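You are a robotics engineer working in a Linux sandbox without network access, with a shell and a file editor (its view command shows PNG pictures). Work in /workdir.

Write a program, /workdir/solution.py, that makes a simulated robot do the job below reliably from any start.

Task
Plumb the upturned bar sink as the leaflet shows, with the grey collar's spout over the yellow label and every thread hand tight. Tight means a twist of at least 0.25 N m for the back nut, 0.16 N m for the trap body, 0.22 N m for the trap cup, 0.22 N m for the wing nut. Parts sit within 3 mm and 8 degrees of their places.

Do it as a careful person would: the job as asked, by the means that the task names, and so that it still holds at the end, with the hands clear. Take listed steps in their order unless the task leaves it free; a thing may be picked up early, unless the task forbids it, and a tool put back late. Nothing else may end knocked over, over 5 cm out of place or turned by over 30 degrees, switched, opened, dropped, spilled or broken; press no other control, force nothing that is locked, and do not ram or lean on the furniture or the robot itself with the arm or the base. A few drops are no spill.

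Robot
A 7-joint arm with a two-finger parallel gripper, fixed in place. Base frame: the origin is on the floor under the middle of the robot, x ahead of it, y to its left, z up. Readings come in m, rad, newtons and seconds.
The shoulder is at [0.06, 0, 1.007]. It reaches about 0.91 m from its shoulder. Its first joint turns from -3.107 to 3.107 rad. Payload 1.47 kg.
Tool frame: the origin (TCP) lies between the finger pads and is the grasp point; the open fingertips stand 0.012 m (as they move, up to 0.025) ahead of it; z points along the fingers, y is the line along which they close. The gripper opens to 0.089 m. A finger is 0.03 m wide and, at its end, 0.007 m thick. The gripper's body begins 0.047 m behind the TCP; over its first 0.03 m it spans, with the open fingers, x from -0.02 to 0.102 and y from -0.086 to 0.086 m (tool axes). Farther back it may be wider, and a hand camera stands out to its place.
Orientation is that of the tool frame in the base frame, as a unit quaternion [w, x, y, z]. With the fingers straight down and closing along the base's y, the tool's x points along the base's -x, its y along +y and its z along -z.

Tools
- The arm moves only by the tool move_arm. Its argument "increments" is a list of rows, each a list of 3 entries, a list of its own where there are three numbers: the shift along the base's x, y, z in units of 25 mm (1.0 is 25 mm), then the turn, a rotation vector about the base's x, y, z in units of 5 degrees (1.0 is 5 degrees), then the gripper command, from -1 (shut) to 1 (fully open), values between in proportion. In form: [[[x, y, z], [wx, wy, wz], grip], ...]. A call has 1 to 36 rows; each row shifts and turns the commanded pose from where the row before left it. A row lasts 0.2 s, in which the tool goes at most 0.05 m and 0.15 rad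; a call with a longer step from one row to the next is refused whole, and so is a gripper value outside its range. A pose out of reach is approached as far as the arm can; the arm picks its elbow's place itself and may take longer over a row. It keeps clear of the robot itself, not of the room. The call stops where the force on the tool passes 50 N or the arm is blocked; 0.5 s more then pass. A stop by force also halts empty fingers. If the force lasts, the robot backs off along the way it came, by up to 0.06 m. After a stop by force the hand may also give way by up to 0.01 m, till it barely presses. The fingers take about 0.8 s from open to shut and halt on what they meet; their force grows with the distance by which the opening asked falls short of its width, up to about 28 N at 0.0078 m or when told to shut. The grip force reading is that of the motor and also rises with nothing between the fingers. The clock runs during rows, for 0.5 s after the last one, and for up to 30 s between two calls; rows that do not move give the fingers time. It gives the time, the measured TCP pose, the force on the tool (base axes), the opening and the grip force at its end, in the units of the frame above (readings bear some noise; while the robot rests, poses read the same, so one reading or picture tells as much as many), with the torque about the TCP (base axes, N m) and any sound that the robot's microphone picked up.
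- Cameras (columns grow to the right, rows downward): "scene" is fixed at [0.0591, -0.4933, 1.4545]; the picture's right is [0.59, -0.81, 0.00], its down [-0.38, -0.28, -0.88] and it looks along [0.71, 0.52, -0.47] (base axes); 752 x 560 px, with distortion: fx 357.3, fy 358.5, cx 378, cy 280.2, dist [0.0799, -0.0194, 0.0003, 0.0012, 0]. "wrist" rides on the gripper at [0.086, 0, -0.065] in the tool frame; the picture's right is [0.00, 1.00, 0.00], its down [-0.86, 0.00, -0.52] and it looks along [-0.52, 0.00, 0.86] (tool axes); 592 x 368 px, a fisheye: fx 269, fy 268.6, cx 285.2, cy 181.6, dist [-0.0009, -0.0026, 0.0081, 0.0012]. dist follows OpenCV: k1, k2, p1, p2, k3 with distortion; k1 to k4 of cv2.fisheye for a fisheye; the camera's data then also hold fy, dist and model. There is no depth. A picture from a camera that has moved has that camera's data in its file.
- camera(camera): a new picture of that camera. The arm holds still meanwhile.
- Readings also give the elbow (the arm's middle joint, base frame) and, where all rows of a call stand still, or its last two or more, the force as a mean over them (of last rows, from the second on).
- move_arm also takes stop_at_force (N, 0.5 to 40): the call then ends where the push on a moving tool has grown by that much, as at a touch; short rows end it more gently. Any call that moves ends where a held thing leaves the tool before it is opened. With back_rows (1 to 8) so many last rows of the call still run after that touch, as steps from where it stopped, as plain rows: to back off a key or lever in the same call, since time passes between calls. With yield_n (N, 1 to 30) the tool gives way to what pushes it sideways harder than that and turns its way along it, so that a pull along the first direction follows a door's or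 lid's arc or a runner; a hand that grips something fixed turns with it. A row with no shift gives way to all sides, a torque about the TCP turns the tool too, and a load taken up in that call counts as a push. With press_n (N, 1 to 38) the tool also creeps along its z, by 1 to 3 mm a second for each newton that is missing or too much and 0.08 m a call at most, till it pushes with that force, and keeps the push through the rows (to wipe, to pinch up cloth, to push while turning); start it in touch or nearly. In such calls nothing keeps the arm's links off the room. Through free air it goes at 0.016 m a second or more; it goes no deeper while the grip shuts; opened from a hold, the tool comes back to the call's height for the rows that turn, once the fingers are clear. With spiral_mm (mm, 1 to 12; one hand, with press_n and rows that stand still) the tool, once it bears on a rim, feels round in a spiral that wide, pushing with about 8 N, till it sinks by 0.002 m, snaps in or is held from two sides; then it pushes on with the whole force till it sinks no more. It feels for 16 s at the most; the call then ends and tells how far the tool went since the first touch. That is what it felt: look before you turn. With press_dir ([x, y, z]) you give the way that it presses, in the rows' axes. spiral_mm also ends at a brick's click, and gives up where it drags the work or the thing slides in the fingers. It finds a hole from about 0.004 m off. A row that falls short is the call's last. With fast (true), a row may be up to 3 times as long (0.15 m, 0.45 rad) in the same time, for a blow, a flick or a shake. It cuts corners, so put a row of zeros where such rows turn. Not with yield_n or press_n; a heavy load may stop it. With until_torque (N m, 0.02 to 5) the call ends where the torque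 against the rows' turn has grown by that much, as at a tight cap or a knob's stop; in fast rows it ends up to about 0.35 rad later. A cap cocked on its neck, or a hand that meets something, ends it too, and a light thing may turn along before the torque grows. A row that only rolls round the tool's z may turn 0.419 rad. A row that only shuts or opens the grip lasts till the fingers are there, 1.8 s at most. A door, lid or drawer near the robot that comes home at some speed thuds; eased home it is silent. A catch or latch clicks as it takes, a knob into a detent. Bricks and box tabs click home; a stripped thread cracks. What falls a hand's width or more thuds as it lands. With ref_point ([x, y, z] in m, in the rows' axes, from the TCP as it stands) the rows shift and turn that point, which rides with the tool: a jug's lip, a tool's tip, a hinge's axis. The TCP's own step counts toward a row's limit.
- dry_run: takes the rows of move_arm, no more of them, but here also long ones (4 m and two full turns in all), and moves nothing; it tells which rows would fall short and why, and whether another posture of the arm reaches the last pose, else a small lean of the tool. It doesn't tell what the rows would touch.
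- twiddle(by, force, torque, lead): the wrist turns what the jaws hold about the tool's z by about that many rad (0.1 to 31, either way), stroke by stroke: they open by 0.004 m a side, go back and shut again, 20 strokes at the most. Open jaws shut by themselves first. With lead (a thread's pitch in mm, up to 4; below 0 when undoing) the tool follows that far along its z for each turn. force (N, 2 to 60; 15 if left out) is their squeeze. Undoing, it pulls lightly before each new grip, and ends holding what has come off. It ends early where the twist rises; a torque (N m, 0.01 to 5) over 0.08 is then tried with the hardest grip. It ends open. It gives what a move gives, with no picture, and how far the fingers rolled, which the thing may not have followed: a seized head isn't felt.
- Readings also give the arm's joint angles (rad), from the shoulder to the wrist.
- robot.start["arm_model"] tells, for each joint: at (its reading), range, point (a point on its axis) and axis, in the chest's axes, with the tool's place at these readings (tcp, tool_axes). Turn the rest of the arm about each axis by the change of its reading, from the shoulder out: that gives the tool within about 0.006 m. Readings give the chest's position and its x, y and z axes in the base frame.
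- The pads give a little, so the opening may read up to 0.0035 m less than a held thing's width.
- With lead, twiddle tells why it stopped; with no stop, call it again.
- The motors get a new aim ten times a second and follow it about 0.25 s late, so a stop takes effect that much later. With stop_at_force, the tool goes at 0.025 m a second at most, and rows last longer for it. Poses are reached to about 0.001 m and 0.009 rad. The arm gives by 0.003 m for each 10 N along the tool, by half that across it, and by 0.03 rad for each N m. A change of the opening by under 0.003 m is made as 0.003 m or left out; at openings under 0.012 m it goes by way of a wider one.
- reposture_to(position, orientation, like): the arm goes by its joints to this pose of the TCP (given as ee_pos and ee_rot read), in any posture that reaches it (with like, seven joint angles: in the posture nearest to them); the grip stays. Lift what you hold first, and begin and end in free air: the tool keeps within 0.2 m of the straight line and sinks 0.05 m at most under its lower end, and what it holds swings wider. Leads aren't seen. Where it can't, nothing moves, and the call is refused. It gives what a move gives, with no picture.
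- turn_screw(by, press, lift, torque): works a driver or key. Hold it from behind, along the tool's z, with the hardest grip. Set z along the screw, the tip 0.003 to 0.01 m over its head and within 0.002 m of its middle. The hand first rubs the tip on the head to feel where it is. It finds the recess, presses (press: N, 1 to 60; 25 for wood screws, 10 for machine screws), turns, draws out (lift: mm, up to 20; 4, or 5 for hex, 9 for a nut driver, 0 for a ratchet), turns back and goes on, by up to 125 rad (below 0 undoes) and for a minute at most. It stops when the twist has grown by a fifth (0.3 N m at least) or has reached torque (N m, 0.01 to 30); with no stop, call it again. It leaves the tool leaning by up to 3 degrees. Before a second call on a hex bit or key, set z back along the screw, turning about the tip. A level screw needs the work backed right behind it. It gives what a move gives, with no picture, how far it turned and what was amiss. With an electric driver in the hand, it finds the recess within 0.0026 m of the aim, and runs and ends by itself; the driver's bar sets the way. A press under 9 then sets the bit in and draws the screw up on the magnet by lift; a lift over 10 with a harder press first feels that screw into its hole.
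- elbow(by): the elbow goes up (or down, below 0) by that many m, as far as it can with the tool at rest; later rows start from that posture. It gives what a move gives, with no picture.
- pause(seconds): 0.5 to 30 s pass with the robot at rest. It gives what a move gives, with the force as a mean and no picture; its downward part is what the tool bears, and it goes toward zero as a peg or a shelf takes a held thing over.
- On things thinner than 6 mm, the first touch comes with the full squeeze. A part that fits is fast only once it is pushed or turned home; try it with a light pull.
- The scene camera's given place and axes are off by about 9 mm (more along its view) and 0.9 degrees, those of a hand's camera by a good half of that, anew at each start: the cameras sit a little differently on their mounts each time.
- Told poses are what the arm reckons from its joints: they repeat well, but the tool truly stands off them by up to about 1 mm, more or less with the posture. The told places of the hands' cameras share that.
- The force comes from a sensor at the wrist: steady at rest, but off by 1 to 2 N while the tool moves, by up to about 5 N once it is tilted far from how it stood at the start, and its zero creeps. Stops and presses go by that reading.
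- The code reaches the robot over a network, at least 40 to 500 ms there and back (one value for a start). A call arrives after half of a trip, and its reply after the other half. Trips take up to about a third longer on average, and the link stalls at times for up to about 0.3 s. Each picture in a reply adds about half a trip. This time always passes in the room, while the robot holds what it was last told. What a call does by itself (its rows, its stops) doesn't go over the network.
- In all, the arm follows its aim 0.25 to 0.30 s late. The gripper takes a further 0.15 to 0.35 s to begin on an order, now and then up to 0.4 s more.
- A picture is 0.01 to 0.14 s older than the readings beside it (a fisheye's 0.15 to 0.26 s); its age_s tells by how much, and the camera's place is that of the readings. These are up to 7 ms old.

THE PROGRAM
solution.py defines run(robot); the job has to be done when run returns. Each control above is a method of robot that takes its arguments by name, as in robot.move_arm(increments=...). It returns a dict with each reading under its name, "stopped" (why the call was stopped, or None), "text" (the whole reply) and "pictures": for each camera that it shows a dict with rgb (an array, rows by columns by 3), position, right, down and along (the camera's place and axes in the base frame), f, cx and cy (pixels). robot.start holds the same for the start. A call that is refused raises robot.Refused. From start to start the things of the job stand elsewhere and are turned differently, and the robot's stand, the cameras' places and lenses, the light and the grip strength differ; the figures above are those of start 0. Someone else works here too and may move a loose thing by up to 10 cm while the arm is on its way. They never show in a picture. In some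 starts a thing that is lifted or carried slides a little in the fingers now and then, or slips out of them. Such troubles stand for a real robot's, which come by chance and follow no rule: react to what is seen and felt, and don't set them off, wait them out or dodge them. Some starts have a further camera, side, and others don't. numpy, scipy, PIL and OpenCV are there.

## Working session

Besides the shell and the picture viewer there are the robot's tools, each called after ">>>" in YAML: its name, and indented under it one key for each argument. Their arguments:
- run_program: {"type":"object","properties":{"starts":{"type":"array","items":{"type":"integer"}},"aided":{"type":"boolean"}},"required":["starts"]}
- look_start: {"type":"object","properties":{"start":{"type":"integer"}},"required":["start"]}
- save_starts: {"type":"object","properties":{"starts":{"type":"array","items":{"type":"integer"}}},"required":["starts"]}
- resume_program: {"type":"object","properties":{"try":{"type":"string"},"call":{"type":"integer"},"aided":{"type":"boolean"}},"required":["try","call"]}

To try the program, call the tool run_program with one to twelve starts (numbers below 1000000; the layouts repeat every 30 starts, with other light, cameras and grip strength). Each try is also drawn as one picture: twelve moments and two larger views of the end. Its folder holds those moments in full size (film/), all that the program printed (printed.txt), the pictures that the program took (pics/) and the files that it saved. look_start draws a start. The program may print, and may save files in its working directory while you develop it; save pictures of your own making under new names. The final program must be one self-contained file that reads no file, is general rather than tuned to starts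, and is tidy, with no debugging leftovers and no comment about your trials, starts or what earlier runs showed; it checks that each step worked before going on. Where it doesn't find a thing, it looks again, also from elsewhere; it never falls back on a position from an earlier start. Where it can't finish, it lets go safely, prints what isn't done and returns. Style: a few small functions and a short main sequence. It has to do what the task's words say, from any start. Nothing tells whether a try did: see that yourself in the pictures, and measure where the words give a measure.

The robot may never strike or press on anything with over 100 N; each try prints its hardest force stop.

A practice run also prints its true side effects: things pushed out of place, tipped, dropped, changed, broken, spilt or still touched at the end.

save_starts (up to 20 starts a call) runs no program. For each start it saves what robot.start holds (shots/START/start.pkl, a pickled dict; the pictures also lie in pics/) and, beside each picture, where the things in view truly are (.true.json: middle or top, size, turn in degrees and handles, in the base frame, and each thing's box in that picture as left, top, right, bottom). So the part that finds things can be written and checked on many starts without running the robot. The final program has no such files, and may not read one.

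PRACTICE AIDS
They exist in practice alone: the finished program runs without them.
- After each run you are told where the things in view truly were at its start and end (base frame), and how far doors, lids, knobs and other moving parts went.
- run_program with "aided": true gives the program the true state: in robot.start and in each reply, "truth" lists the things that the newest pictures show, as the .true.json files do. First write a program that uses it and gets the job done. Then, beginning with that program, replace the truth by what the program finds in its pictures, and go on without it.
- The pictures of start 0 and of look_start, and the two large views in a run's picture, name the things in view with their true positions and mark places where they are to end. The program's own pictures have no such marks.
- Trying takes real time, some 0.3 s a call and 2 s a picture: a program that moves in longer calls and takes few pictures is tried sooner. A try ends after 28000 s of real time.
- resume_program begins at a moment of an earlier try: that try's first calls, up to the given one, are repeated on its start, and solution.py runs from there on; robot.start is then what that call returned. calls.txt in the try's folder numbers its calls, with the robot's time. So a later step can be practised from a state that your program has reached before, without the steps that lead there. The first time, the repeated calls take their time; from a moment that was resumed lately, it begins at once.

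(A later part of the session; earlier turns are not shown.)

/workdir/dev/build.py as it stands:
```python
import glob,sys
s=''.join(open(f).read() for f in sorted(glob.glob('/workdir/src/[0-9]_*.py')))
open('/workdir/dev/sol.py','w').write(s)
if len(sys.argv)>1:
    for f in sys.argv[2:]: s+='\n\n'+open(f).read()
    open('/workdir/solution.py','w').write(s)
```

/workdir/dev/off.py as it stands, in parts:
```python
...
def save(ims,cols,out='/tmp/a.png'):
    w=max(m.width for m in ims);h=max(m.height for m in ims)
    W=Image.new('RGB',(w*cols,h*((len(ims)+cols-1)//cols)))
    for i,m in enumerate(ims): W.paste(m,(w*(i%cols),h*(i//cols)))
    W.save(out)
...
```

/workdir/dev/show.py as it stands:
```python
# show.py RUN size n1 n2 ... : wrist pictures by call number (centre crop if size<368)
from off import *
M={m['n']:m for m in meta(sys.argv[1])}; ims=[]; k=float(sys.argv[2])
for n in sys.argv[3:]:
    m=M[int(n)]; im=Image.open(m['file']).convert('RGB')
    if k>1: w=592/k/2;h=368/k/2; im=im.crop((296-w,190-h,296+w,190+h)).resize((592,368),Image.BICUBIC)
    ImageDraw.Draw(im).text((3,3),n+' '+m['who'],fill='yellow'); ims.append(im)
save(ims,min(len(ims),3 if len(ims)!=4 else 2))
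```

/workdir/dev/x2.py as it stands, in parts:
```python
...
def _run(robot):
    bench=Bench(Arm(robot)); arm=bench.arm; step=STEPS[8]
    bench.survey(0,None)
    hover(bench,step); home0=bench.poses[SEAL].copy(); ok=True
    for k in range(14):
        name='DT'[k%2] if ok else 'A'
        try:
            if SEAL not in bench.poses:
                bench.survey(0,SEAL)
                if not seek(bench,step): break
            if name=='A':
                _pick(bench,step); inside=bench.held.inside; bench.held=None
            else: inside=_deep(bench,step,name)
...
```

>>> run_program:
  starts: [323,362,363,369,317,245,228,367]
  aided: true

```text
start 323: the program crashed; ended at 94 s after 63 calls; force stops 0; side effects: trap seal is still touched; picture: runs/062_start323/film.png
truly, at the start (base frame, m): bar sink middle [0.516, 0.094, 0.818], turned -91.0 degrees; black gasket middle [0.436, 0.383, 0.758], turned -93.0 degrees; overflow collar middle [0.726, 0.197, 0.749], turned 95.0 degrees; black gasket middle [0.432, 0.307, 0.758], turned -93.0 degrees; dip tube middle [0.641, -0.275, 0.777], turned -109.0 degrees; red seal middle [0.512, 0.379, 0.758], turned -93.0 degrees; blue washer middle [0.508, 0.303, 0.758], turned -93.0 degrees; clamp disc middle [0.551, -0.306, 0.744], turned 62.0 degrees; back nut middle [0.609, 0.366, 0.746], turned 122.0 degrees; trap body middle [0.671, -0.127, 0.765], turned 157.0 degrees; trap cup middle [0.433, -0.17, 0.768], turned 82.0 degrees; wing nut middle [0.518, -0.164, 0.75], turned -79.0 degrees; seal rest middle [0.472, 0.343, 0.748], turned -93.0 degrees
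truly, at the end (base frame, m): bar sink middle [0.516, 0.094, 0.818], turned -91.0 degrees; black gasket middle [0.436, 0.383, 0.758], turned -93.0 degrees; overflow collar middle [0.726, 0.197, 0.749], turned 95.0 degrees; black gasket middle [0.432, 0.307, 0.758], turned -93.0 degrees; dip tube middle [0.641, -0.275, 0.777], turned -109.0 degrees; red seal middle [0.521, 0.378, 0.758], turned -93.0 degrees; blue washer middle [0.508, 0.303, 0.758], turned -93.0 degrees; clamp disc middle [0.551, -0.306, 0.744], turned 62.0 degrees; back nut middle [0.609, 0.366, 0.746], turned 122.0 degrees; trap body middle [0.671, -0.127, 0.765], turned 157.0 degrees; trap cup middle [0.433, -0.17, 0.768], turned 82.0 degrees; wing nut middle [0.518, -0.164, 0.75], turned -79.0 degrees; seal rest middle [0.472, 0.343, 0.748], turned -93.0 degrees; waste leaflet middle [0.924, 0.185, 0.873], turned -86.0 degrees
Traceback (most recent call last):
  File "solution.py", line 1702, in run
    _run(_R)
    ~~~~^^^^
  File "solution.py", line 1743, in _run
    t0=_T['time']; home=arm.aim; o=arm.opening; g=_T['last']['grip_force']; slip=None
                                                  ~~~~~~~~~~^^^^^^^^^^^^^^
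KeyError: 'grip_force'

start 362: the program crashed; ended at 110 s after 61 calls; force stops 0; side effects: trap seal is still touched; picture: runs/062_start362/film.png
truly, at the start (base frame, m): bar sink middle [0.501, 0.09, 0.818], turned 87.0 degrees; black gasket middle [0.408, 0.419, 0.758], turned -102.0 degrees; overflow collar middle [0.541, 0.532, 0.749], turned -22.0 degrees; black gasket middle [0.392, 0.345, 0.758], turned -102.0 degrees; dip tube middle [0.334, -0.092, 0.777], turned 163.0 degrees; red seal middle [0.482, 0.404, 0.758], turned -102.0 degrees; blue washer middle [0.467, 0.329, 0.758], turned -102.0 degrees; clamp disc middle [0.392, -0.16, 0.744], turned 9.0 degrees; back nut middle [0.575, 0.403, 0.746], turned -177.0 degrees; trap body middle [0.495, -0.285, 0.765], turned -48.0 degrees; trap cup middle [0.498, -0.154, 0.768], turned 141.0 degrees; wing nut middle [0.329, 0.22, 0.75], turned 54.0 degrees
truly, at the end (base frame, m): bar sink middle [0.501, 0.09, 0.818], turned 87.0 degrees; black gasket middle [0.408, 0.419, 0.758], turned -102.0 degrees; overflow collar middle [0.541, 0.532, 0.749], turned -22.0 degrees; black gasket middle [0.392, 0.345, 0.758], turned -102.0 degrees; dip tube middle [0.334, -0.092, 0.777], turned 163.0 degrees; red seal middle [0.492, 0.402, 0.758], turned -102.0 degrees; blue washer middle [0.467, 0.329, 0.758], turned -102.0 degrees; clamp disc middle [0.392, -0.16, 0.744], turned 9.0 degrees; back nut middle [0.575, 0.403, 0.746], turned -177.0 degrees; trap body middle [0.495, -0.285, 0.765], turned -48.0 degrees; trap cup middle [0.498, -0.154, 0.768], turned 141.0 degrees; wing nut middle [0.329, 0.22, 0.75], turned 54.0 degrees; seal rest middle [0.437, 0.374, 0.748], turned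 -102.0 degrees; waste leaflet middle [0.772, 0.156, 0.873], turned -94.0 degrees
Traceback (most recent call last):
  File "solution.py", line 1702, in run
    _run(_R)
    ~~~~^^^^
  File "solution.py", line 1743, in _run
    t0=_T['time']; home=arm.aim; o=arm.opening; g=_T['last']['grip_force']; slip=None
                                                  ~~~~~~~~~~^^^^^^^^^^^^^^
KeyError: 'grip_force'

start 363: the program crashed; ended at 96 s after 61 calls; force stops 0; side effects: trap seal is still touched; picture: runs/062_start363/film.png
truly, at the start (base frame, m): bar sink middle [0.527, 0.145, 0.818], turned -90.0 degrees; black gasket middle [0.437, 0.473, 0.758], turned -116.0 degrees; overflow collar middle [0.708, 0.349, 0.749], turned -48.0 degrees; black gasket middle [0.404, 0.405, 0.758], turned -116.0 degrees; dip tube middle [0.56, -0.072, 0.777], turned -10.0 degrees; red seal middle [0.505, 0.44, 0.758], turned -116.0 degrees; blue washer middle [0.473, 0.372, 0.758], turned -116.0 degrees; clamp disc middle [0.724, -0.095, 0.744], turned 132.0 degrees; back nut middle [0.35, 0.249, 0.746], turned 161.0 degrees; trap body middle [0.733, 0.086, 0.765], turned 14.0 degrees; trap cup middle [0.457, -0.198, 0.768], turned 111.0 degrees; wing nut middle [0.355, 0.078, 0.75], turned -19.0 degrees; seal rest middle [0.455, 0.423, 0.748], turned -116.0 degrees
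truly, at the end (base frame, m): bar sink middle [0.527, 0.145, 0.818], turned -90.0 degrees; black gasket middle [0.437, 0.473, 0.758], turned -116.0 degrees; overflow collar middle [0.708, 0.349, 0.749], turned -48.0 degrees; black gasket middle [0.404, 0.405, 0.758], turned -116.0 degrees; dip tube middle [0.56, -0.072, 0.777], turned -10.0 degrees; red seal middle [0.513, 0.436, 0.758], turned -114.0 degrees; blue washer middle [0.473, 0.372, 0.758], turned -116.0 degrees; clamp disc middle [0.724, -0.095, 0.744], turned 132.0 degrees; back nut middle [0.35, 0.249, 0.746], turned 161.0 degrees; trap body middle [0.733, 0.086, 0.765], turned 14.0 degrees; trap cup middle [0.457, -0.198, 0.768], turned 111.0 degrees; wing nut middle [0.355, 0.078, 0.75], turned -19.0 degrees; seal rest middle [0.455, 0.423, 0.748], turned -116.0 degrees; waste leaflet middle [0.904, 0.198, 0.873], turned -86.0 degrees
Traceback (most recent call last):
  File "solution.py", line 1702, in run
    _run(_R)
    ~~~~^^^^
  File "solution.py", line 1743, in _run
    t0=_T['time']; home=arm.aim; o=arm.opening; g=_T['last']['grip_force']; slip=None
                                                  ~~~~~~~~~~^^^^^^^^^^^^^^
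KeyError: 'grip_force'

start 369: the program crashed; ended at 108 s after 61 calls; force stops 0; side effects: trap seal is still touched; picture: runs/062_start369/film.png
truly, at the start (base frame, m): bar sink middle [0.489, 0.124, 0.818], turned 1.0 degrees; black gasket middle [0.427, 0.387, 0.758], turned -90.0 degrees; overflow collar middle [0.69, 0.356, 0.749], turned 37.0 degrees; black gasket middle [0.427, 0.311, 0.758], turned -90.0 degrees; dip tube middle [0.654, -0.179, 0.777], turned -134.0 degrees; red seal middle [0.503, 0.387, 0.758], turned -90.0 degrees; blue washer middle [0.503, 0.311, 0.758], turned -90.0 degrees; clamp disc middle [0.499, -0.304, 0.744], turned -172.0 degrees; back nut middle [0.389, 0.504, 0.746], turned -68.0 degrees; trap body middle [0.467, -0.108, 0.765], turned -56.0 degrees; trap cup middle [0.608, -0.064, 0.768], turned -152.0 degrees; wing nut middle [0.385, -0.252, 0.75], turned -75.0 degrees
truly, at the end (base frame, m): bar sink middle [0.489, 0.124, 0.818], turned 1.0 degrees; black gasket middle [0.427, 0.387, 0.758], turned -90.0 degrees; overflow collar middle [0.69, 0.356, 0.749], turned 37.0 degrees; black gasket middle [0.427, 0.311, 0.758], turned -90.0 degrees; dip tube middle [0.654, -0.179, 0.777], turned -134.0 degrees; red seal middle [0.513, 0.386, 0.758], turned -89.0 degrees; clamp disc middle [0.499, -0.304, 0.744], turned -172.0 degrees; back nut middle [0.389, 0.504, 0.746], turned -68.0 degrees; trap body middle [0.467, -0.108, 0.765], turned -56.0 degrees; trap cup middle [0.608, -0.064, 0.768], turned -152.0 degrees; wing nut middle [0.385, -0.252, 0.75], turned -75.0 degrees; seal rest middle [0.465, 0.349, 0.748], turned -90.0 degrees; waste leaflet middle [0.913, 0.164, 0.873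], turned -86.0 degrees
Traceback (most recent call last):
  File "solution.py", line 1702, in run
    _run(_R)
    ~~~~^^^^
  File "solution.py", line 1743, in _run
    t0=_T['time']; home=arm.aim; o=arm.opening; g=_T['last']['grip_force']; slip=None
                                                  ~~~~~~~~~~^^^^^^^^^^^^^^
KeyError: 'grip_force'

start 317: the program crashed; ended at 198 s after 91 calls; force stops 0; side effects: trap seal is still touched; picture: runs/062_start317/film.png
truly, at the start (base frame, m): bar sink middle [0.52, 0.091, 0.818], turned -180.0 degrees; black gasket middle [0.338, 0.356, 0.758], turned -87.0 degrees; overflow collar middle [0.407, 0.509, 0.749], turned -159.0 degrees; black gasket middle [0.342, 0.28, 0.758], turned -87.0 degrees; dip tube middle [0.544, -0.208, 0.777], turned 106.0 degrees; red seal middle [0.414, 0.36, 0.758], turned -87.0 degrees; blue washer middle [0.418, 0.284, 0.758], turned -87.0 degrees; clamp disc middle [0.354, -0.148, 0.744], turned 142.0 degrees; back nut middle [0.618, 0.477, 0.746], turned -169.0 degrees; trap body middle [0.699, -0.186, 0.765], turned -106.0 degrees; trap cup middle [0.499, -0.1, 0.768], turned -21.0 degrees; wing nut middle [0.421, -0.149, 0.75], turned 157.0 degrees; seal rest middle [0.378, 0.32, 0.748], turned -87.0 degrees
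truly, at the end (base frame, m): bar sink middle [0.52, 0.091, 0.818], turned -180.0 degrees; black gasket middle [0.338, 0.356, 0.758], turned -87.0 degrees; overflow collar middle [0.407, 0.509, 0.749], turned -159.0 degrees; black gasket middle [0.342, 0.28, 0.758], turned -87.0 degrees; dip tube middle [0.544, -0.208, 0.777], turned 106.0 degrees; red seal middle [0.423, 0.361, 0.758], turned -89.0 degrees; blue washer middle [0.418, 0.284, 0.758], turned -87.0 degrees; clamp disc middle [0.354, -0.148, 0.744], turned 142.0 degrees; back nut middle [0.618, 0.477, 0.746], turned -169.0 degrees; trap body middle [0.699, -0.186, 0.765], turned -106.0 degrees; trap cup middle [0.499, -0.1, 0.768], turned -21.0 degrees; wing nut middle [0.421, -0.149, 0.75], turned 157.0 degrees; seal rest middle [0.378, 0.32, 0.748], turned -87.0 degrees
Traceback (most recent call last):
  File "solution.py", line 1702, in run
    _run(_R)
    ~~~~^^^^
  File "solution.py", line 1743, in _run
    t0=_T['time']; home=arm.aim; o=arm.opening; g=_T['last']['grip_force']; slip=None
                                                  ~~~~~~~~~~^^^^^^^^^^^^^^
KeyError: 'grip_force'

start 245: the program crashed; ended at 95 s after 61 calls; force stops 0; side effects: trap seal is still touched; picture: runs/062_start245/film.png
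truly, at the start (base frame, m): bar sink middle [0.482, 0.12, 0.818], turned -90.0 degrees; black gasket middle [0.371, 0.468, 0.758], turned -86.0 degrees; overflow collar middle [0.555, 0.413, 0.749], turned 117.0 degrees; black gasket middle [0.377, 0.392, 0.758], turned -86.0 degrees; dip tube middle [0.681, 0.148, 0.777], turned 128.0 degrees; red seal middle [0.447, 0.474, 0.758], turned -86.0 degrees; blue washer middle [0.452, 0.398, 0.758], turned -86.0 degrees; clamp disc middle [0.649, -0.109, 0.744], turned -94.0 degrees; back nut middle [0.589, 0.547, 0.746], turned -132.0 degrees; trap body middle [0.507, -0.175, 0.765], turned -113.0 degrees; trap cup middle [0.353, -0.127, 0.768], turned -174.0 degrees; wing nut middle [0.324, 0.047, 0.75], turned -100.0 degrees
truly, at the end (base frame, m): bar sink middle [0.482, 0.12, 0.818], turned -90.0 degrees; black gasket middle [0.371, 0.468, 0.758], turned -86.0 degrees; overflow collar middle [0.555, 0.413, 0.749], turned 117.0 degrees; black gasket middle [0.377, 0.392, 0.758], turned -86.0 degrees; dip tube middle [0.681, 0.148, 0.777], turned 128.0 degrees; red seal middle [0.456, 0.475, 0.758], turned -87.0 degrees; blue washer middle [0.452, 0.398, 0.758], turned -86.0 degrees; clamp disc middle [0.649, -0.109, 0.744], turned -94.0 degrees; back nut middle [0.589, 0.547, 0.746], turned -132.0 degrees; trap body middle [0.507, -0.175, 0.765], turned -113.0 degrees; trap cup middle [0.353, -0.127, 0.768], turned -174.0 degrees; wing nut middle [0.324, 0.047, 0.75], turned -100.0 degrees; seal rest middle [0.412, 0.433, 0.748], turned -86.0 degrees
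Traceback (most recent call last):
  File "solution.py", line 1702, in run
    _run(_R)
    ~~~~^^^^
  File "solution.py", line 1743, in _run
    t0=_T['time']; home=arm.aim; o=arm.opening; g=_T['last']['grip_force']; slip=None
                                                  ~~~~~~~~~~^^^^^^^^^^^^^^
KeyError: 'grip_force'

start 228: the program crashed; ended at 126 s after 65 calls; force stops 0; side effects: trap seal is still touched; picture: runs/062_start228/film.png
truly, at the start (base frame, m): bar sink middle [0.561, 0.159, 0.818], turned -90.0 degrees; black gasket middle [0.5, 0.438, 0.758], turned -90.0 degrees; overflow collar middle [0.664, 0.488, 0.749], turned -102.0 degrees; black gasket middle [0.5, 0.362, 0.758], turned -90.0 degrees; dip tube middle [0.813, -0.215, 0.777], turned 74.0 degrees; red seal middle [0.576, 0.438, 0.758], turned -90.0 degrees; blue washer middle [0.576, 0.362, 0.758], turned -90.0 degrees; clamp disc middle [0.752, 0.096, 0.744], turned -160.0 degrees; back nut middle [0.812, 0.415, 0.746], turned -77.0 degrees; trap body middle [0.589, -0.072, 0.765], turned -125.0 degrees; trap cup middle [0.678, -0.276, 0.768], turned 18.0 degrees; wing nut middle [0.763, -0.125, 0.75], turned -83.0 degrees
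truly, at the end (base frame, m): bar sink middle [0.561, 0.159, 0.818], turned -90.0 degrees; black gasket middle [0.5, 0.438, 0.758], turned -90.0 degrees; overflow collar middle [0.664, 0.488, 0.749], turned -102.0 degrees; black gasket middle [0.5, 0.362, 0.758], turned -90.0 degrees; dip tube middle [0.813, -0.215, 0.777], turned 74.0 degrees; red seal middle [0.585, 0.438, 0.758], turned -89.0 degrees; clamp disc middle [0.752, 0.096, 0.744], turned -160.0 degrees; back nut middle [0.812, 0.415, 0.746], turned -77.0 degrees; trap body middle [0.589, -0.072, 0.765], turned -125.0 degrees; trap cup middle [0.678, -0.276, 0.768], turned 18.0 degrees; wing nut middle [0.763, -0.125, 0.75], turned -83.0 degrees; seal rest middle [0.538, 0.4, 0.748], turned -90.0 degrees
Traceback (most recent call last):
  File "solution.py", line 1702, in run
    _run(_R)
    ~~~~^^^^
  File "solution.py", line 1743, in _run
    t0=_T['time']; home=arm.aim; o=arm.opening; g=_T['last']['grip_force']; slip=None
                                                  ~~~~~~~~~~^^^^^^^^^^^^^^
KeyError: 'grip_force'

start 367: the program crashed; ended at 112 s after 65 calls; force stops 0; side effects: trap seal is still touched; picture: runs/062_start367/film.png
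truly, at the start (base frame, m): bar sink middle [0.546, 0.181, 0.818], turned -2.0 degrees; black gasket middle [0.395, 0.435, 0.758], turned -92.0 degrees; overflow collar middle [0.615, 0.513, 0.749], turned -114.0 degrees; black gasket middle [0.393, 0.359, 0.758], turned -92.0 degrees; dip tube middle [0.502, -0.013, 0.777], turned -2.0 degrees; red seal middle [0.471, 0.433, 0.758], turned -92.0 degrees; blue washer middle [0.469, 0.357, 0.758], turned -92.0 degrees; clamp disc middle [0.345, 0.07, 0.744], turned 172.0 degrees; back nut middle [0.489, 0.544, 0.746], turned 178.0 degrees; trap body middle [0.493, -0.112, 0.765], turned 169.0 degrees; trap cup middle [0.586, -0.245, 0.768], turned 27.0 degrees; wing nut middle [0.697, -0.092, 0.75], turned -59.0 degrees
truly, at the end (base frame, m): bar sink middle [0.546, 0.181, 0.818], turned -2.0 degrees; black gasket middle [0.395, 0.435, 0.758], turned -92.0 degrees; overflow collar middle [0.615, 0.513, 0.749], turned -114.0 degrees; black gasket middle [0.393, 0.359, 0.758], turned -92.0 degrees; dip tube middle [0.502, -0.013, 0.777], turned -2.0 degrees; red seal middle [0.481, 0.432, 0.758], turned -94.0 degrees; blue washer middle [0.469, 0.357, 0.758], turned -92.0 degrees; clamp disc middle [0.345, 0.07, 0.744], turned 172.0 degrees; back nut middle [0.489, 0.544, 0.746], turned 178.0 degrees; trap body middle [0.493, -0.112, 0.765], turned 169.0 degrees; seal rest middle [0.432, 0.396, 0.748], turned -92.0 degrees; waste leaflet middle [0.859, 0.249, 0.873], turned -91.0 degrees
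Traceback (most recent call last):
  File "solution.py", line 1702, in run
    _run(_R)
    ~~~~^^^^
  File "solution.py", line 1743, in _run
    t0=_T['time']; home=arm.aim; o=arm.opening; g=_T['last']['grip_force']; slip=None
                                                  ~~~~~~~~~~^^^^^^^^^^^^^^
KeyError: 'grip_force'
```

```bash
cd /workdir; for r in runs/062_*; do echo $r; grep -h "TRIAL\|@@" $r/log.txt | awk '/TRIAL/{printf "%s:%s/%s ", $3,$5*1000,$9} /@@/{printf "[%s] ",substr($0,4,20)} END {print ""}'; done
```

```text
runs/062_start228

runs/062_start245

runs/062_start317
[no hold True] 
runs/062_start323

runs/062_start362

runs/062_start363

runs/062_start367

runs/062_start369
```

```bash
cd /workdir && sed -i '/if k<2: bench.look()/d; s/range(14)/range(24)/' dev/x2.py && python3 dev/build.py x dev/shim.py dev/x2.py; grep -B8 "no hold" runs/062_start317/log.txt | cut -c1-200
```

```text
49 101.2 _deep>travel rep [0.4369, 0.3625, 0.8503] y1.68 t0 j-0.90 F[0.1, 0.0, -0.2] T0.0 o0.0204 g0.1 
50 104.4 _deep>travel mov [0.4363, 0.3619, 0.7972] y1.67 t0 j-0.89 F[0.1, 0.1, 0.0] T0.0 o0.0204 g0.1 
51 105.9 _deep>settle mov [0.4365, 0.3621, 0.7976] y1.67 t0 j-0.89 F[0.0, 0.0, -0.1] T0.0 o0.0204 g0.0 
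52 108.2 _deep>feel mov [0.4372, 0.3618, 0.783] y1.67 t0 j-0.89 F[0.0, 0.1, -0.1] T0.01 o0.0204 g0.1 
53 110.1 _deep mov [0.4491, 0.363, 0.7825] y1.67 t0 j-0.90 F[0.0, 0.3, 0.0] T0.01 o0.0204 g0.1 
54 111.5 _deep mov [0.447, 0.363, 0.7827] y1.67 t0 j-0.90 F[0.0, 0.3, -0.2] T0.01 o0.0204 g0.1 
55 113.4 _deep>feel mov [0.4463, 0.3622, 0.7791] y1.67 t0 j-0.90 F[0.3, 0.1, 0.0] T0.0 o0.0176 g0.1 STOP stopped in row 3: the force on the tool changed by as much as was asked; the commanded pose now
56 115.8 _deep>grip mov [0.4464, 0.3623, 0.7793] y1.67 t0 j-0.90 F[0.2, 0.2, 0.0] T0.01 o0.0108 g27.9 
@@ no hold True
```

>>> run_program:
  starts: [323,362,363,369,245,228]
  aided: true

```text
start 323: the program ran to its end; ended at 1096 s after 673 calls; force stops 0; side effects: none; picture: runs/063_start323/film.png
truly, at the start (base frame, m): bar sink middle [0.516, 0.094, 0.818], turned -91.0 degrees; black gasket middle [0.436, 0.383, 0.758], turned -93.0 degrees; overflow collar middle [0.726, 0.197, 0.749], turned 95.0 degrees; black gasket middle [0.432, 0.307, 0.758], turned -93.0 degrees; dip tube middle [0.641, -0.275, 0.777], turned -109.0 degrees; red seal middle [0.512, 0.379, 0.758], turned -93.0 degrees; blue washer middle [0.508, 0.303, 0.758], turned -93.0 degrees; clamp disc middle [0.551, -0.306, 0.744], turned 62.0 degrees; back nut middle [0.609, 0.366, 0.746], turned 122.0 degrees; trap body middle [0.671, -0.127, 0.765], turned 157.0 degrees; trap cup middle [0.433, -0.17, 0.768], turned 82.0 degrees; wing nut middle [0.518, -0.164, 0.75], turned -79.0 degrees; seal rest middle [0.472, 0.343, 0.748], turned -93.0 degrees
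truly, at the end (base frame, m): bar sink middle [0.516, 0.094, 0.818], turned -91.0 degrees; black gasket middle [0.436, 0.387, 0.758], turned -92.0 degrees; overflow collar middle [0.726, 0.197, 0.749], turned 95.0 degrees; black gasket middle [0.434, 0.312, 0.758], turned -92.0 degrees; dip tube middle [0.641, -0.275, 0.777], turned -109.0 degrees; red seal middle [0.511, 0.378, 0.758], turned -63.0 degrees; blue washer middle [0.51, 0.309, 0.758], turned -92.0 degrees; clamp disc middle [0.551, -0.306, 0.744], turned 62.0 degrees; back nut middle [0.609, 0.366, 0.746], turned 122.0 degrees; trap body middle [0.671, -0.127, 0.765], turned 157.0 degrees; trap cup middle [0.433, -0.17, 0.768], turned 82.0 degrees; wing nut middle [0.518, -0.164, 0.75], turned -79.0 degrees; seal rest middle [0.473, 0.348, 0.748], turned -92.0 degrees

start 362: the program ran to its end; ended at 1948 s after 953 calls; force stops 0; side effects: none; picture: runs/063_start362/film.png
truly, at the start (base frame, m): bar sink middle [0.501, 0.09, 0.818], turned 87.0 degrees; black gasket middle [0.408, 0.419, 0.758], turned -102.0 degrees; overflow collar middle [0.541, 0.532, 0.749], turned -22.0 degrees; black gasket middle [0.392, 0.345, 0.758], turned -102.0 degrees; dip tube middle [0.334, -0.092, 0.777], turned 163.0 degrees; red seal middle [0.482, 0.404, 0.758], turned -102.0 degrees; blue washer middle [0.467, 0.329, 0.758], turned -102.0 degrees; clamp disc middle [0.392, -0.16, 0.744], turned 9.0 degrees; back nut middle [0.575, 0.403, 0.746], turned -177.0 degrees; trap body middle [0.495, -0.285, 0.765], turned -48.0 degrees; trap cup middle [0.498, -0.154, 0.768], turned 141.0 degrees; wing nut middle [0.329, 0.22, 0.75], turned 54.0 degrees
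truly, at the end (base frame, m): bar sink middle [0.501, 0.09, 0.818], turned 87.0 degrees; black gasket middle [0.409, 0.421, 0.758], turned -101.0 degrees; overflow collar middle [0.541, 0.532, 0.749], turned -22.0 degrees; black gasket middle [0.394, 0.347, 0.758], turned -101.0 degrees; dip tube middle [0.334, -0.092, 0.777], turned 163.0 degrees; red seal middle [0.49, 0.43, 0.752], turned 131.0 degrees; blue washer middle [0.469, 0.332, 0.758], turned -101.0 degrees; clamp disc middle [0.392, -0.16, 0.744], turned 9.0 degrees; back nut middle [0.575, 0.403, 0.746], turned -177.0 degrees; trap body middle [0.495, -0.285, 0.765], turned -48.0 degrees; trap cup middle [0.498, -0.154, 0.768], turned 141.0 degrees; wing nut middle [0.329, 0.22, 0.75], turned 54.0 degrees; seal rest middle [0.439, 0.377, 0.748], turned -101.0 degrees; waste leaflet middle [0.772, 0.156, 0.873], turned -94.0 degrees

start 363: the program ran to its end; ended at 1214 s after 718 calls; force stops 0; side effects: none; picture: runs/063_start363/film.png
truly, at the start (base frame, m): bar sink middle [0.527, 0.145, 0.818], turned -90.0 degrees; black gasket middle [0.437, 0.473, 0.758], turned -116.0 degrees; overflow collar middle [0.708, 0.349, 0.749], turned -48.0 degrees; black gasket middle [0.404, 0.405, 0.758], turned -116.0 degrees; dip tube middle [0.56, -0.072, 0.777], turned -10.0 degrees; red seal middle [0.505, 0.44, 0.758], turned -116.0 degrees; blue washer middle [0.473, 0.372, 0.758], turned -116.0 degrees; clamp disc middle [0.724, -0.095, 0.744], turned 132.0 degrees; back nut middle [0.35, 0.249, 0.746], turned 161.0 degrees; trap body middle [0.733, 0.086, 0.765], turned 14.0 degrees; trap cup middle [0.457, -0.198, 0.768], turned 111.0 degrees; wing nut middle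 [0.355, 0.078, 0.75], turned -19.0 degrees; seal rest middle [0.455, 0.423, 0.748], turned -116.0 degrees
truly, at the end (base frame, m): bar sink middle [0.527, 0.145, 0.818], turned -90.0 degrees; black gasket middle [0.439, 0.477, 0.758], turned -115.0 degrees; overflow collar middle [0.708, 0.349, 0.749], turned -48.0 degrees; black gasket middle [0.407, 0.408, 0.758], turned -115.0 degrees; red seal middle [0.505, 0.44, 0.758], turned -104.0 degrees; blue washer middle [0.476, 0.376, 0.758], turned -115.0 degrees; clamp disc middle [0.724, -0.095, 0.744], turned 132.0 degrees; back nut middle [0.35, 0.249, 0.746], turned 161.0 degrees; trap body middle [0.733, 0.086, 0.765], turned 14.0 degrees; trap cup middle [0.457, -0.198, 0.768], turned 111.0 degrees; wing nut middle [0.355, 0.078, 0.75], turned -19.0 degrees; seal rest middle [0.457, 0.427, 0.748], turned -115.0 degrees

start 369: the program ran to its end; ended at 1138 s after 604 calls; force stops 0; side effects: none; picture: runs/063_start369/film.png
truly, at the start (base frame, m): bar sink middle [0.489, 0.124, 0.818], turned 1.0 degrees; black gasket middle [0.427, 0.387, 0.758], turned -90.0 degrees; overflow collar middle [0.69, 0.356, 0.749], turned 37.0 degrees; black gasket middle [0.427, 0.311, 0.758], turned -90.0 degrees; dip tube middle [0.654, -0.179, 0.777], turned -134.0 degrees; red seal middle [0.503, 0.387, 0.758], turned -90.0 degrees; blue washer middle [0.503, 0.311, 0.758], turned -90.0 degrees; clamp disc middle [0.499, -0.304, 0.744], turned -172.0 degrees; back nut middle [0.389, 0.504, 0.746], turned -68.0 degrees; trap body middle [0.467, -0.108, 0.765], turned -56.0 degrees; trap cup middle [0.608, -0.064, 0.768], turned -152.0 degrees; wing nut middle [0.385, -0.252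, 0.75], turned -75.0 degrees
truly, at the end (base frame, m): bar sink middle [0.489, 0.124, 0.818], turned 1.0 degrees; black gasket middle [0.428, 0.388, 0.758], turned -89.0 degrees; overflow collar middle [0.69, 0.356, 0.749], turned 37.0 degrees; black gasket middle [0.429, 0.312, 0.758], turned -89.0 degrees; dip tube middle [0.654, -0.179, 0.777], turned -134.0 degrees; red seal middle [0.51, 0.384, 0.758], turned -102.0 degrees; blue washer middle [0.505, 0.312, 0.758], turned -89.0 degrees; clamp disc middle [0.499, -0.304, 0.744], turned -172.0 degrees; back nut middle [0.389, 0.504, 0.746], turned -68.0 degrees; trap body middle [0.467, -0.108, 0.765], turned -56.0 degrees; trap cup middle [0.608, -0.064, 0.768], turned -152.0 degrees; wing nut middle [0.385, -0.252, 0.75], turned -75.0 degrees; seal rest middle [0.467, 0.35, 0.748], turned -89.0 degrees

start 245: the program ran to its end; ended at 1734 s after 973 calls; force stops 0; side effects: none; picture: runs/063_start245/film.png
truly, at the start (base frame, m): bar sink middle [0.482, 0.12, 0.818], turned -90.0 degrees; black gasket middle [0.371, 0.468, 0.758], turned -86.0 degrees; overflow collar middle [0.555, 0.413, 0.749], turned 117.0 degrees; black gasket middle [0.377, 0.392, 0.758], turned -86.0 degrees; dip tube middle [0.681, 0.148, 0.777], turned 128.0 degrees; red seal middle [0.447, 0.474, 0.758], turned -86.0 degrees; blue washer middle [0.452, 0.398, 0.758], turned -86.0 degrees; clamp disc middle [0.649, -0.109, 0.744], turned -94.0 degrees; back nut middle [0.589, 0.547, 0.746], turned -132.0 degrees; trap body middle [0.507, -0.175, 0.765], turned -113.0 degrees; trap cup middle [0.353, -0.127, 0.768], turned -174.0 degrees; wing nut middle [0.324, 0.047, 0.75], turned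 -100.0 degrees
truly, at the end (base frame, m): bar sink middle [0.482, 0.12, 0.818], turned -90.0 degrees; black gasket middle [0.368, 0.471, 0.758], turned -81.0 degrees; overflow collar middle [0.555, 0.413, 0.749], turned 117.0 degrees; black gasket middle [0.38, 0.397, 0.758], turned -81.0 degrees; dip tube middle [0.681, 0.148, 0.777], turned 128.0 degrees; red seal middle [0.45, 0.512, 0.755], turned -55.0 degrees; blue washer middle [0.455, 0.409, 0.758], turned -81.0 degrees; clamp disc middle [0.649, -0.109, 0.744], turned -94.0 degrees; back nut middle [0.589, 0.547, 0.746], turned -132.0 degrees; trap body middle [0.507, -0.175, 0.765], turned -113.0 degrees; trap cup middle [0.353, -0.127, 0.768], turned -174.0 degrees; wing nut middle [0.324, 0.047, 0.75], turned -100.0 degrees; seal rest middle [0.412, 0.44, 0.748], turned -81.0 degrees

start 228: the program ran to its end; ended at 986 s after 484 calls; force stops 0; side effects: none; picture: runs/063_start228/film.png
truly, at the start (base frame, m): bar sink middle [0.561, 0.159, 0.818], turned -90.0 degrees; black gasket middle [0.5, 0.438, 0.758], turned -90.0 degrees; overflow collar middle [0.664, 0.488, 0.749], turned -102.0 degrees; black gasket middle [0.5, 0.362, 0.758], turned -90.0 degrees; dip tube middle [0.813, -0.215, 0.777], turned 74.0 degrees; red seal middle [0.576, 0.438, 0.758], turned -90.0 degrees; blue washer middle [0.576, 0.362, 0.758], turned -90.0 degrees; clamp disc middle [0.752, 0.096, 0.744], turned -160.0 degrees; back nut middle [0.812, 0.415, 0.746], turned -77.0 degrees; trap body middle [0.589, -0.072, 0.765], turned -125.0 degrees; trap cup middle [0.678, -0.276, 0.768], turned 18.0 degrees; wing nut middle [0.763, -0.125, 0.75], turned -83.0 degrees
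truly, at the end (base frame, m): bar sink middle [0.561, 0.159, 0.818], turned -90.0 degrees; black gasket middle [0.502, 0.441, 0.758], turned -90.0 degrees; overflow collar middle [0.665, 0.489, 0.749], turned -102.0 degrees; black gasket middle [0.502, 0.365, 0.758], turned -90.0 degrees; dip tube middle [0.813, -0.215, 0.777], turned 74.0 degrees; red seal middle [0.639, 0.475, 0.757], turned -80.0 degrees; clamp disc middle [0.752, 0.096, 0.744], turned -160.0 degrees; back nut middle [0.812, 0.415, 0.746], turned -77.0 degrees; trap body middle [0.589, -0.072, 0.765], turned -125.0 degrees; trap cup middle [0.678, -0.276, 0.768], turned 18.0 degrees; wing nut middle [0.763, -0.125, 0.75], turned -83.0 degrees
```

```bash
cd /workdir; for r in runs/063_*; do echo $r; grep -h "TRIAL\|@@" $r/log.txt | awk '/TRIAL/{printf "%s:%s/%s ", $3,$5*1000,$9} /@@/{printf "[%s] ",substr($0,4,20)} END {print ""}' | sed 's#/None##g'; done
```

```text
runs/063_start228
D:10.4 T:6.1 D:9.9 T:5.5 D:9.6 T:5.5 D:9.6 T:6.4 D:9.9 T:5.5 D:9.9 T:6.1 D:9.9 T:5.5/1.6 A:10.4/6.4 [it is not where it w] 
runs/063_start245
D:10.3 T:7.2 D:10.3 T:6.7 D:10.3 T:6.7 D:10.3 T:5.6 D:10 [the hand did not get] A:10.3/9.2 [it is not where it w] [the fingers did not ] [the fingers did not ] [the fingers met some] [the fingers did not ] [the fingers met some] [the fingers did not ] [the fingers did not ] [the fingers did not ] [the fingers met some] A:8.4/0.9 [it is not where it w] A:8.4/0.9 [it is not where it w] 
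runs/063_start323
D:10.5 [the hand did not get] A:9.9 D:10.5 T:6.3 D:9.9 T:6 [no hold True] A:9.9 [no hold True] A:9.6/0.8 A:10.5 T:6.3 D:9.9 T:6 D:9.9 T:5.7 D:9.6 T:5.7 D:9.6 T:5.1/3.0 A:10.5/2.7 A:9.9 [no hold True] A:9.9 
runs/063_start362
D:10.4 T:6.7 D:10.4 T:6.4 D:9.9 T:6.1 D:9.9 T:6.1 D:9.6 T:5.6/11.0 A:9.9/4.7 [the fingers did not ] [the fingers met some] [the fingers met some] [the fingers met some] [the fingers met some] [the fingers met some] [the fingers met some] [the fingers met some] [the fingers met some] [the fingers met some] [the fingers met some] [the fingers met some] [the fingers met some] 
runs/063_start363
D:10.4 T:6.7 D:10.4 T:6.7 D:10.4 T:6.7 D:10.1 T:5.9 D:9.5 T:5.3 D:9.5 T:5.3 D:9.5 T:5.6 D:9.5 T:5.6 D:9.5 T:5.3 [no hold True] A:10.4 D:10.1 [the hand did not get] A:10.4 D:10.1 T:5.6 
runs/063_start369
D:10.4 T:5.6/1.5 A:10.4 T:4.8/2.2 A:10.4 T:5.6 D:9.9 T:5.6 D:9.9 T:5.6 D:9.6 T:5.6 D:9.6 T:5.6 D:9.6 T:5.6/1.4 A:10.9 T:5.1 D:9.6 T:5.1 D:9.9 T:5.1 [no hold True] A:10.4/1.5 
```

```bash
cd /workdir && for s in 362 245; do grep -h "## locate\|@@" runs/063_start$s/log.txt | tail -32 | cut -c1-190 | sed 's/all=\[\[[^]]*\]\]//' | head -20; done; grep -h -B1 "@@ the fingers met" runs/063_start362/log.txt | grep -v "^--\|@@" | cut -c1-130 | head -8; cd dev; a=$(grep "hover camera" ../runs/063_start362/log.txt | tail -14 | cut -d' ' -f1 | sed -n '1p;5p;9p'); python3 show.py 063_start362 1.6 $a; cp /tmp/a.png /tmp/b.png;  a=$(grep "hover camera" ../runs/063_start245/log.txt | tail -22 | cut -d' ' -f1 | sed -n '1p;7p;13p'); python3 show.py 063_start245 1.6 $a; python3 -c "
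from PIL import Image
a=Image.open('/tmp/a.png');b=Image.open('/tmp/b.png');c=Image.new('RGB',(a.width,a.height*2));c.paste(b,(0,0));c.paste(a,(0,a.height));c.save('/tmp/a.png')"
```

```text
## locate red seal score=0.4 share=0.72 slant=16.89 form=0  at [0.4906 0.4291 0.7497] yaw 1.7 ERR [-0.4 -1.9 -0.3] -129.3 tilt 19
## locate red seal score=0.25 share=0.78 slant=18.69 form=0  at [0.4911 0.4293 0.7501] yaw 1.4 ERR [ 0.1 -1.7  0.1] -129.6 tilt 19
## locate red seal score=0.27 share=0.74 slant=18.54 form=0  at [0.4912 0.429  0.7494] yaw 1.6 ERR [ 0.2 -2.  -0.6] -129.4 tilt 19
@@ the fingers met something on the way down
## locate red seal score=0.23 share=0.71 slant=18.89 form=0  at [0.4902 0.4309 0.7493] yaw -1.1 ERR [-0.8 -0.1 -0.7] -132.1 tilt 19
## locate red seal score=0.39 share=0.71 slant=18.49 form=0  at [0.4905 0.4301 0.7499] yaw -0.9 ERR [-0.5 -0.9 -0.1] -131.9 tilt 19
## locate red seal score=0.35 share=0.7 slant=18.39 form=0  at [0.4902 0.43   0.7495] yaw -0.9 ERR [-0.8 -1.  -0.5] -131.9 tilt 19
@@ the fingers met something on the way down
## locate red seal score=0.23 share=0.74 slant=18.89 form=0  at [0.49   0.4306 0.7493] yaw 1.3 ERR [-1.  -0.4 -0.7] -129.7 tilt 19
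## locate red seal score=0.3 share=0.75 slant=19.22 form=0  at [0.4912 0.4297 0.7498] yaw -1.3 ERR [ 0.2 -1.3 -0.2] -132.3 tilt 19
## locate red seal score=0.23 share=0.64 slant=19.71 form=0  at [0.4908 0.4299 0.7502] yaw -1.4 ERR [-0.2 -1.1  0.2] -132.4 tilt 19
@@ the fingers met something on the way down
## locate red seal score=0.46 share=0.66 slant=18.31 form=0  at [0.4903 0.4296 0.7509] yaw -3.8 ERR [-0.7 -1.4  0.9] -134.8 tilt 19
## locate red seal score=0.28 share=0.7 slant=18.7 form=0  at [0.4912 0.4297 0.7497] yaw -1.4 ERR [ 0.2 -1.3 -0.3] -132.4 tilt 19
## locate red seal score=0.28 share=0.73 slant=19.08 form=0  at [0.491  0.4298 0.7495] yaw -1.3 ERR [ 0.  -1.2 -0.5] -132.3 tilt 19
@@ the fingers met something on the way down
## locate red seal score=0.42 share=0.68 slant=18.42 form=0  at [0.4903 0.4296 0.7513] yaw 1.3 ERR [-0.7 -1.4  1.3] -129.7 tilt 19
## locate red seal score=0.27 share=0.76 slant=18.37 form=0  at [0.491  0.429  0.7495] yaw 1.6 ERR [ 0.  -2.  -0.5] -129.4 tilt 19
## locate red seal score=0.33 share=0.64 slant=17.69 form=0  at [0.49   0.4296 0.7498] yaw -1.0 ERR [-1.  -1.4 -0.2] -132.0 tilt 19
@@ the fingers met something on the way down
## locate red seal score=0.24 share=0.72 slant=14.45 form=0  at [0.4512 0.4997 0.7531] yaw -1.1 ERR [ 0.2 -0.3  0.1] 57.9 tilt 14
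## locate red seal score=0.29 share=0.51 slant=16.63 form=0  at [0.4515 0.5007 0.7585] yaw -1.6 ERR [0.5 0.7 5.5] 57.4 tilt 14
## locate red seal score=0.19 share=0.75 slant=14.41 form=0  at [0.4512 0.4997 0.7525] yaw -1.1 ERR [ 0.2 -0.3 -0.5] 57.9 tilt 14
## locate red seal score=0.3 share=0.35 slant=0.0 form=0  at [0.4493 0.4946 0.7525] yaw 0.0 ERR [-1.7 -5.4 -0.5] 59.0 tilt 14
## locate red seal score=0.3 share=0.75 slant=12.47 form=0  at [0.4502 0.4995 0.7535] yaw 1.4 ERR [-0.8 -0.5  0.5] 60.4 tilt 14
@@ the fingers met something on the way down
## locate red seal score=0.21 share=0.76 slant=14.46 form=0  at [0.4511 0.4994 0.7523] yaw 0.7 ERR [ 0.1 -0.6 -0.7] 59.7 tilt 14
## locate red seal score=0.35 share=0.72 slant=13.86 form=0  at [0.4498 0.5001 0.7521] yaw -2.7 ERR [-1.2  0.1 -0.9] 56.3 tilt 14
## locate red seal score=0.34 share=0.7 slant=13.68 form=0  at [0.45   0.5006 0.7521] yaw -0.9 ERR [-1.   0.6 -0.9] 58.1 tilt 14
@@ the fingers did not close on it
## locate red seal score=0.21 share=0.82 slant=14.78 form=0  at [0.4488 0.4996 0.7527] yaw -0.9 ERR [-0.2 -0.4 -0.3] 55.1 tilt 14
## locate red seal score=0.24 share=0.72 slant=14.6 form=0  at [0.4485 0.5    0.7524] yaw 0.8 ERR [-0.5  0.  -0.6] 56.8 tilt 14
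## locate red seal score=0.23 share=0.72 slant=14.64 form=0  at [0.4486 0.5    0.7531] yaw -0.9 ERR [-0.4  0.   0.1] 55.1 tilt 14
@@ the fingers did not close on it
## locate red seal score=0.35 share=0.72 slant=12.1 form=0  at [0.4486 0.508  0.7536] yaw 1.4 ERR [-1.4  0.   0.6] 58.4 tilt 14
## locate red seal score=0.2 share=0.67 slant=13.91 form=0  at [0.4489 0.5082 0.7513] yaw 0.9 ERR [-1.1  0.2 -1.7] 57.9 tilt 14
## locate red seal score=0.45 share=0.68 slant=13.96 form=0  at [0.4485 0.5083 0.753 ] yaw -0.5 ERR [-1.5  0.3 -0. ] 56.5 tilt 14
@@ the fingers did not close on it
## locate red seal score=0.34 share=0.75 slant=12.88 form=0  at [0.4491 0.5071 0.7534] yaw -2.7 ERR [-0.9  0.1  0.4] 55.3 tilt 14
## locate red seal score=0.2 share=0.69 slant=14.1 form=0  at [0.4494 0.5079 0.7517] yaw -0.7 ERR [-0.6  0.9 -1.3] 57.3 tilt 14
369 716.6 pick_up>feel mov [0.4909, 0.417, 0.7848] y3.00 t19 j-2.10 F[0.6, -0.1, 1.1] T-0.03 o0.02 g0.1 STOP stopped in row 7: the
422 827.5 pick_up>feel mov [0.4865, 0.4167, 0.7846] y-0.21 t19 j1.12 F[0.4, -0.2, 1.0] T-0.03 o0.02 g0.0 STOP stopped in row 7: th
473 936.1 pick_up>feel mov [0.4912, 0.4164, 0.7847] y3.02 t19 j-2.12 F[0.3, 0.2, 2.0] T-0.03 o0.02 g0.1 STOP stopped in row 7: the
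524 1048.3 pick_up>feel mov [0.5043, 0.4184, 0.7849] y0.51 t18 j0.34 F[1.1, 0.5, 1.1] T-0.05 o0.02 g0.1 STOP stopped in row 6: the
580 1158.7 pick_up>feel mov [0.4738, 0.4248, 0.7864] y2.22 t18 j-1.25 F[-0.1, -0.4, 1.8] T-0.03 o0.0195 g0.0 STOP stopped in row 6
632 1266.3 pick_up>feel mov [0.4864, 0.4165, 0.7849] y-0.21 t18 j1.13 F[0.3, 0.3, 1.2] T-0.03 o0.02 g0.1 STOP stopped in row 7: th
685 1383.2 pick_up>feel mov [0.4734, 0.4263, 0.7867] y-0.95 t20 j1.90 F[0.6, 0.7, 1.2] T-0.04 o0.02 g0.1 STOP stopped in row 5: th
733 1490.8 pick_up>feel mov [0.4899, 0.4163, 0.7848] y2.99 t19 j-2.09 F[-0.1, 0.7, 2.0] T-0.03 o0.02 g0.1 STOP stopped in row 7: t
```

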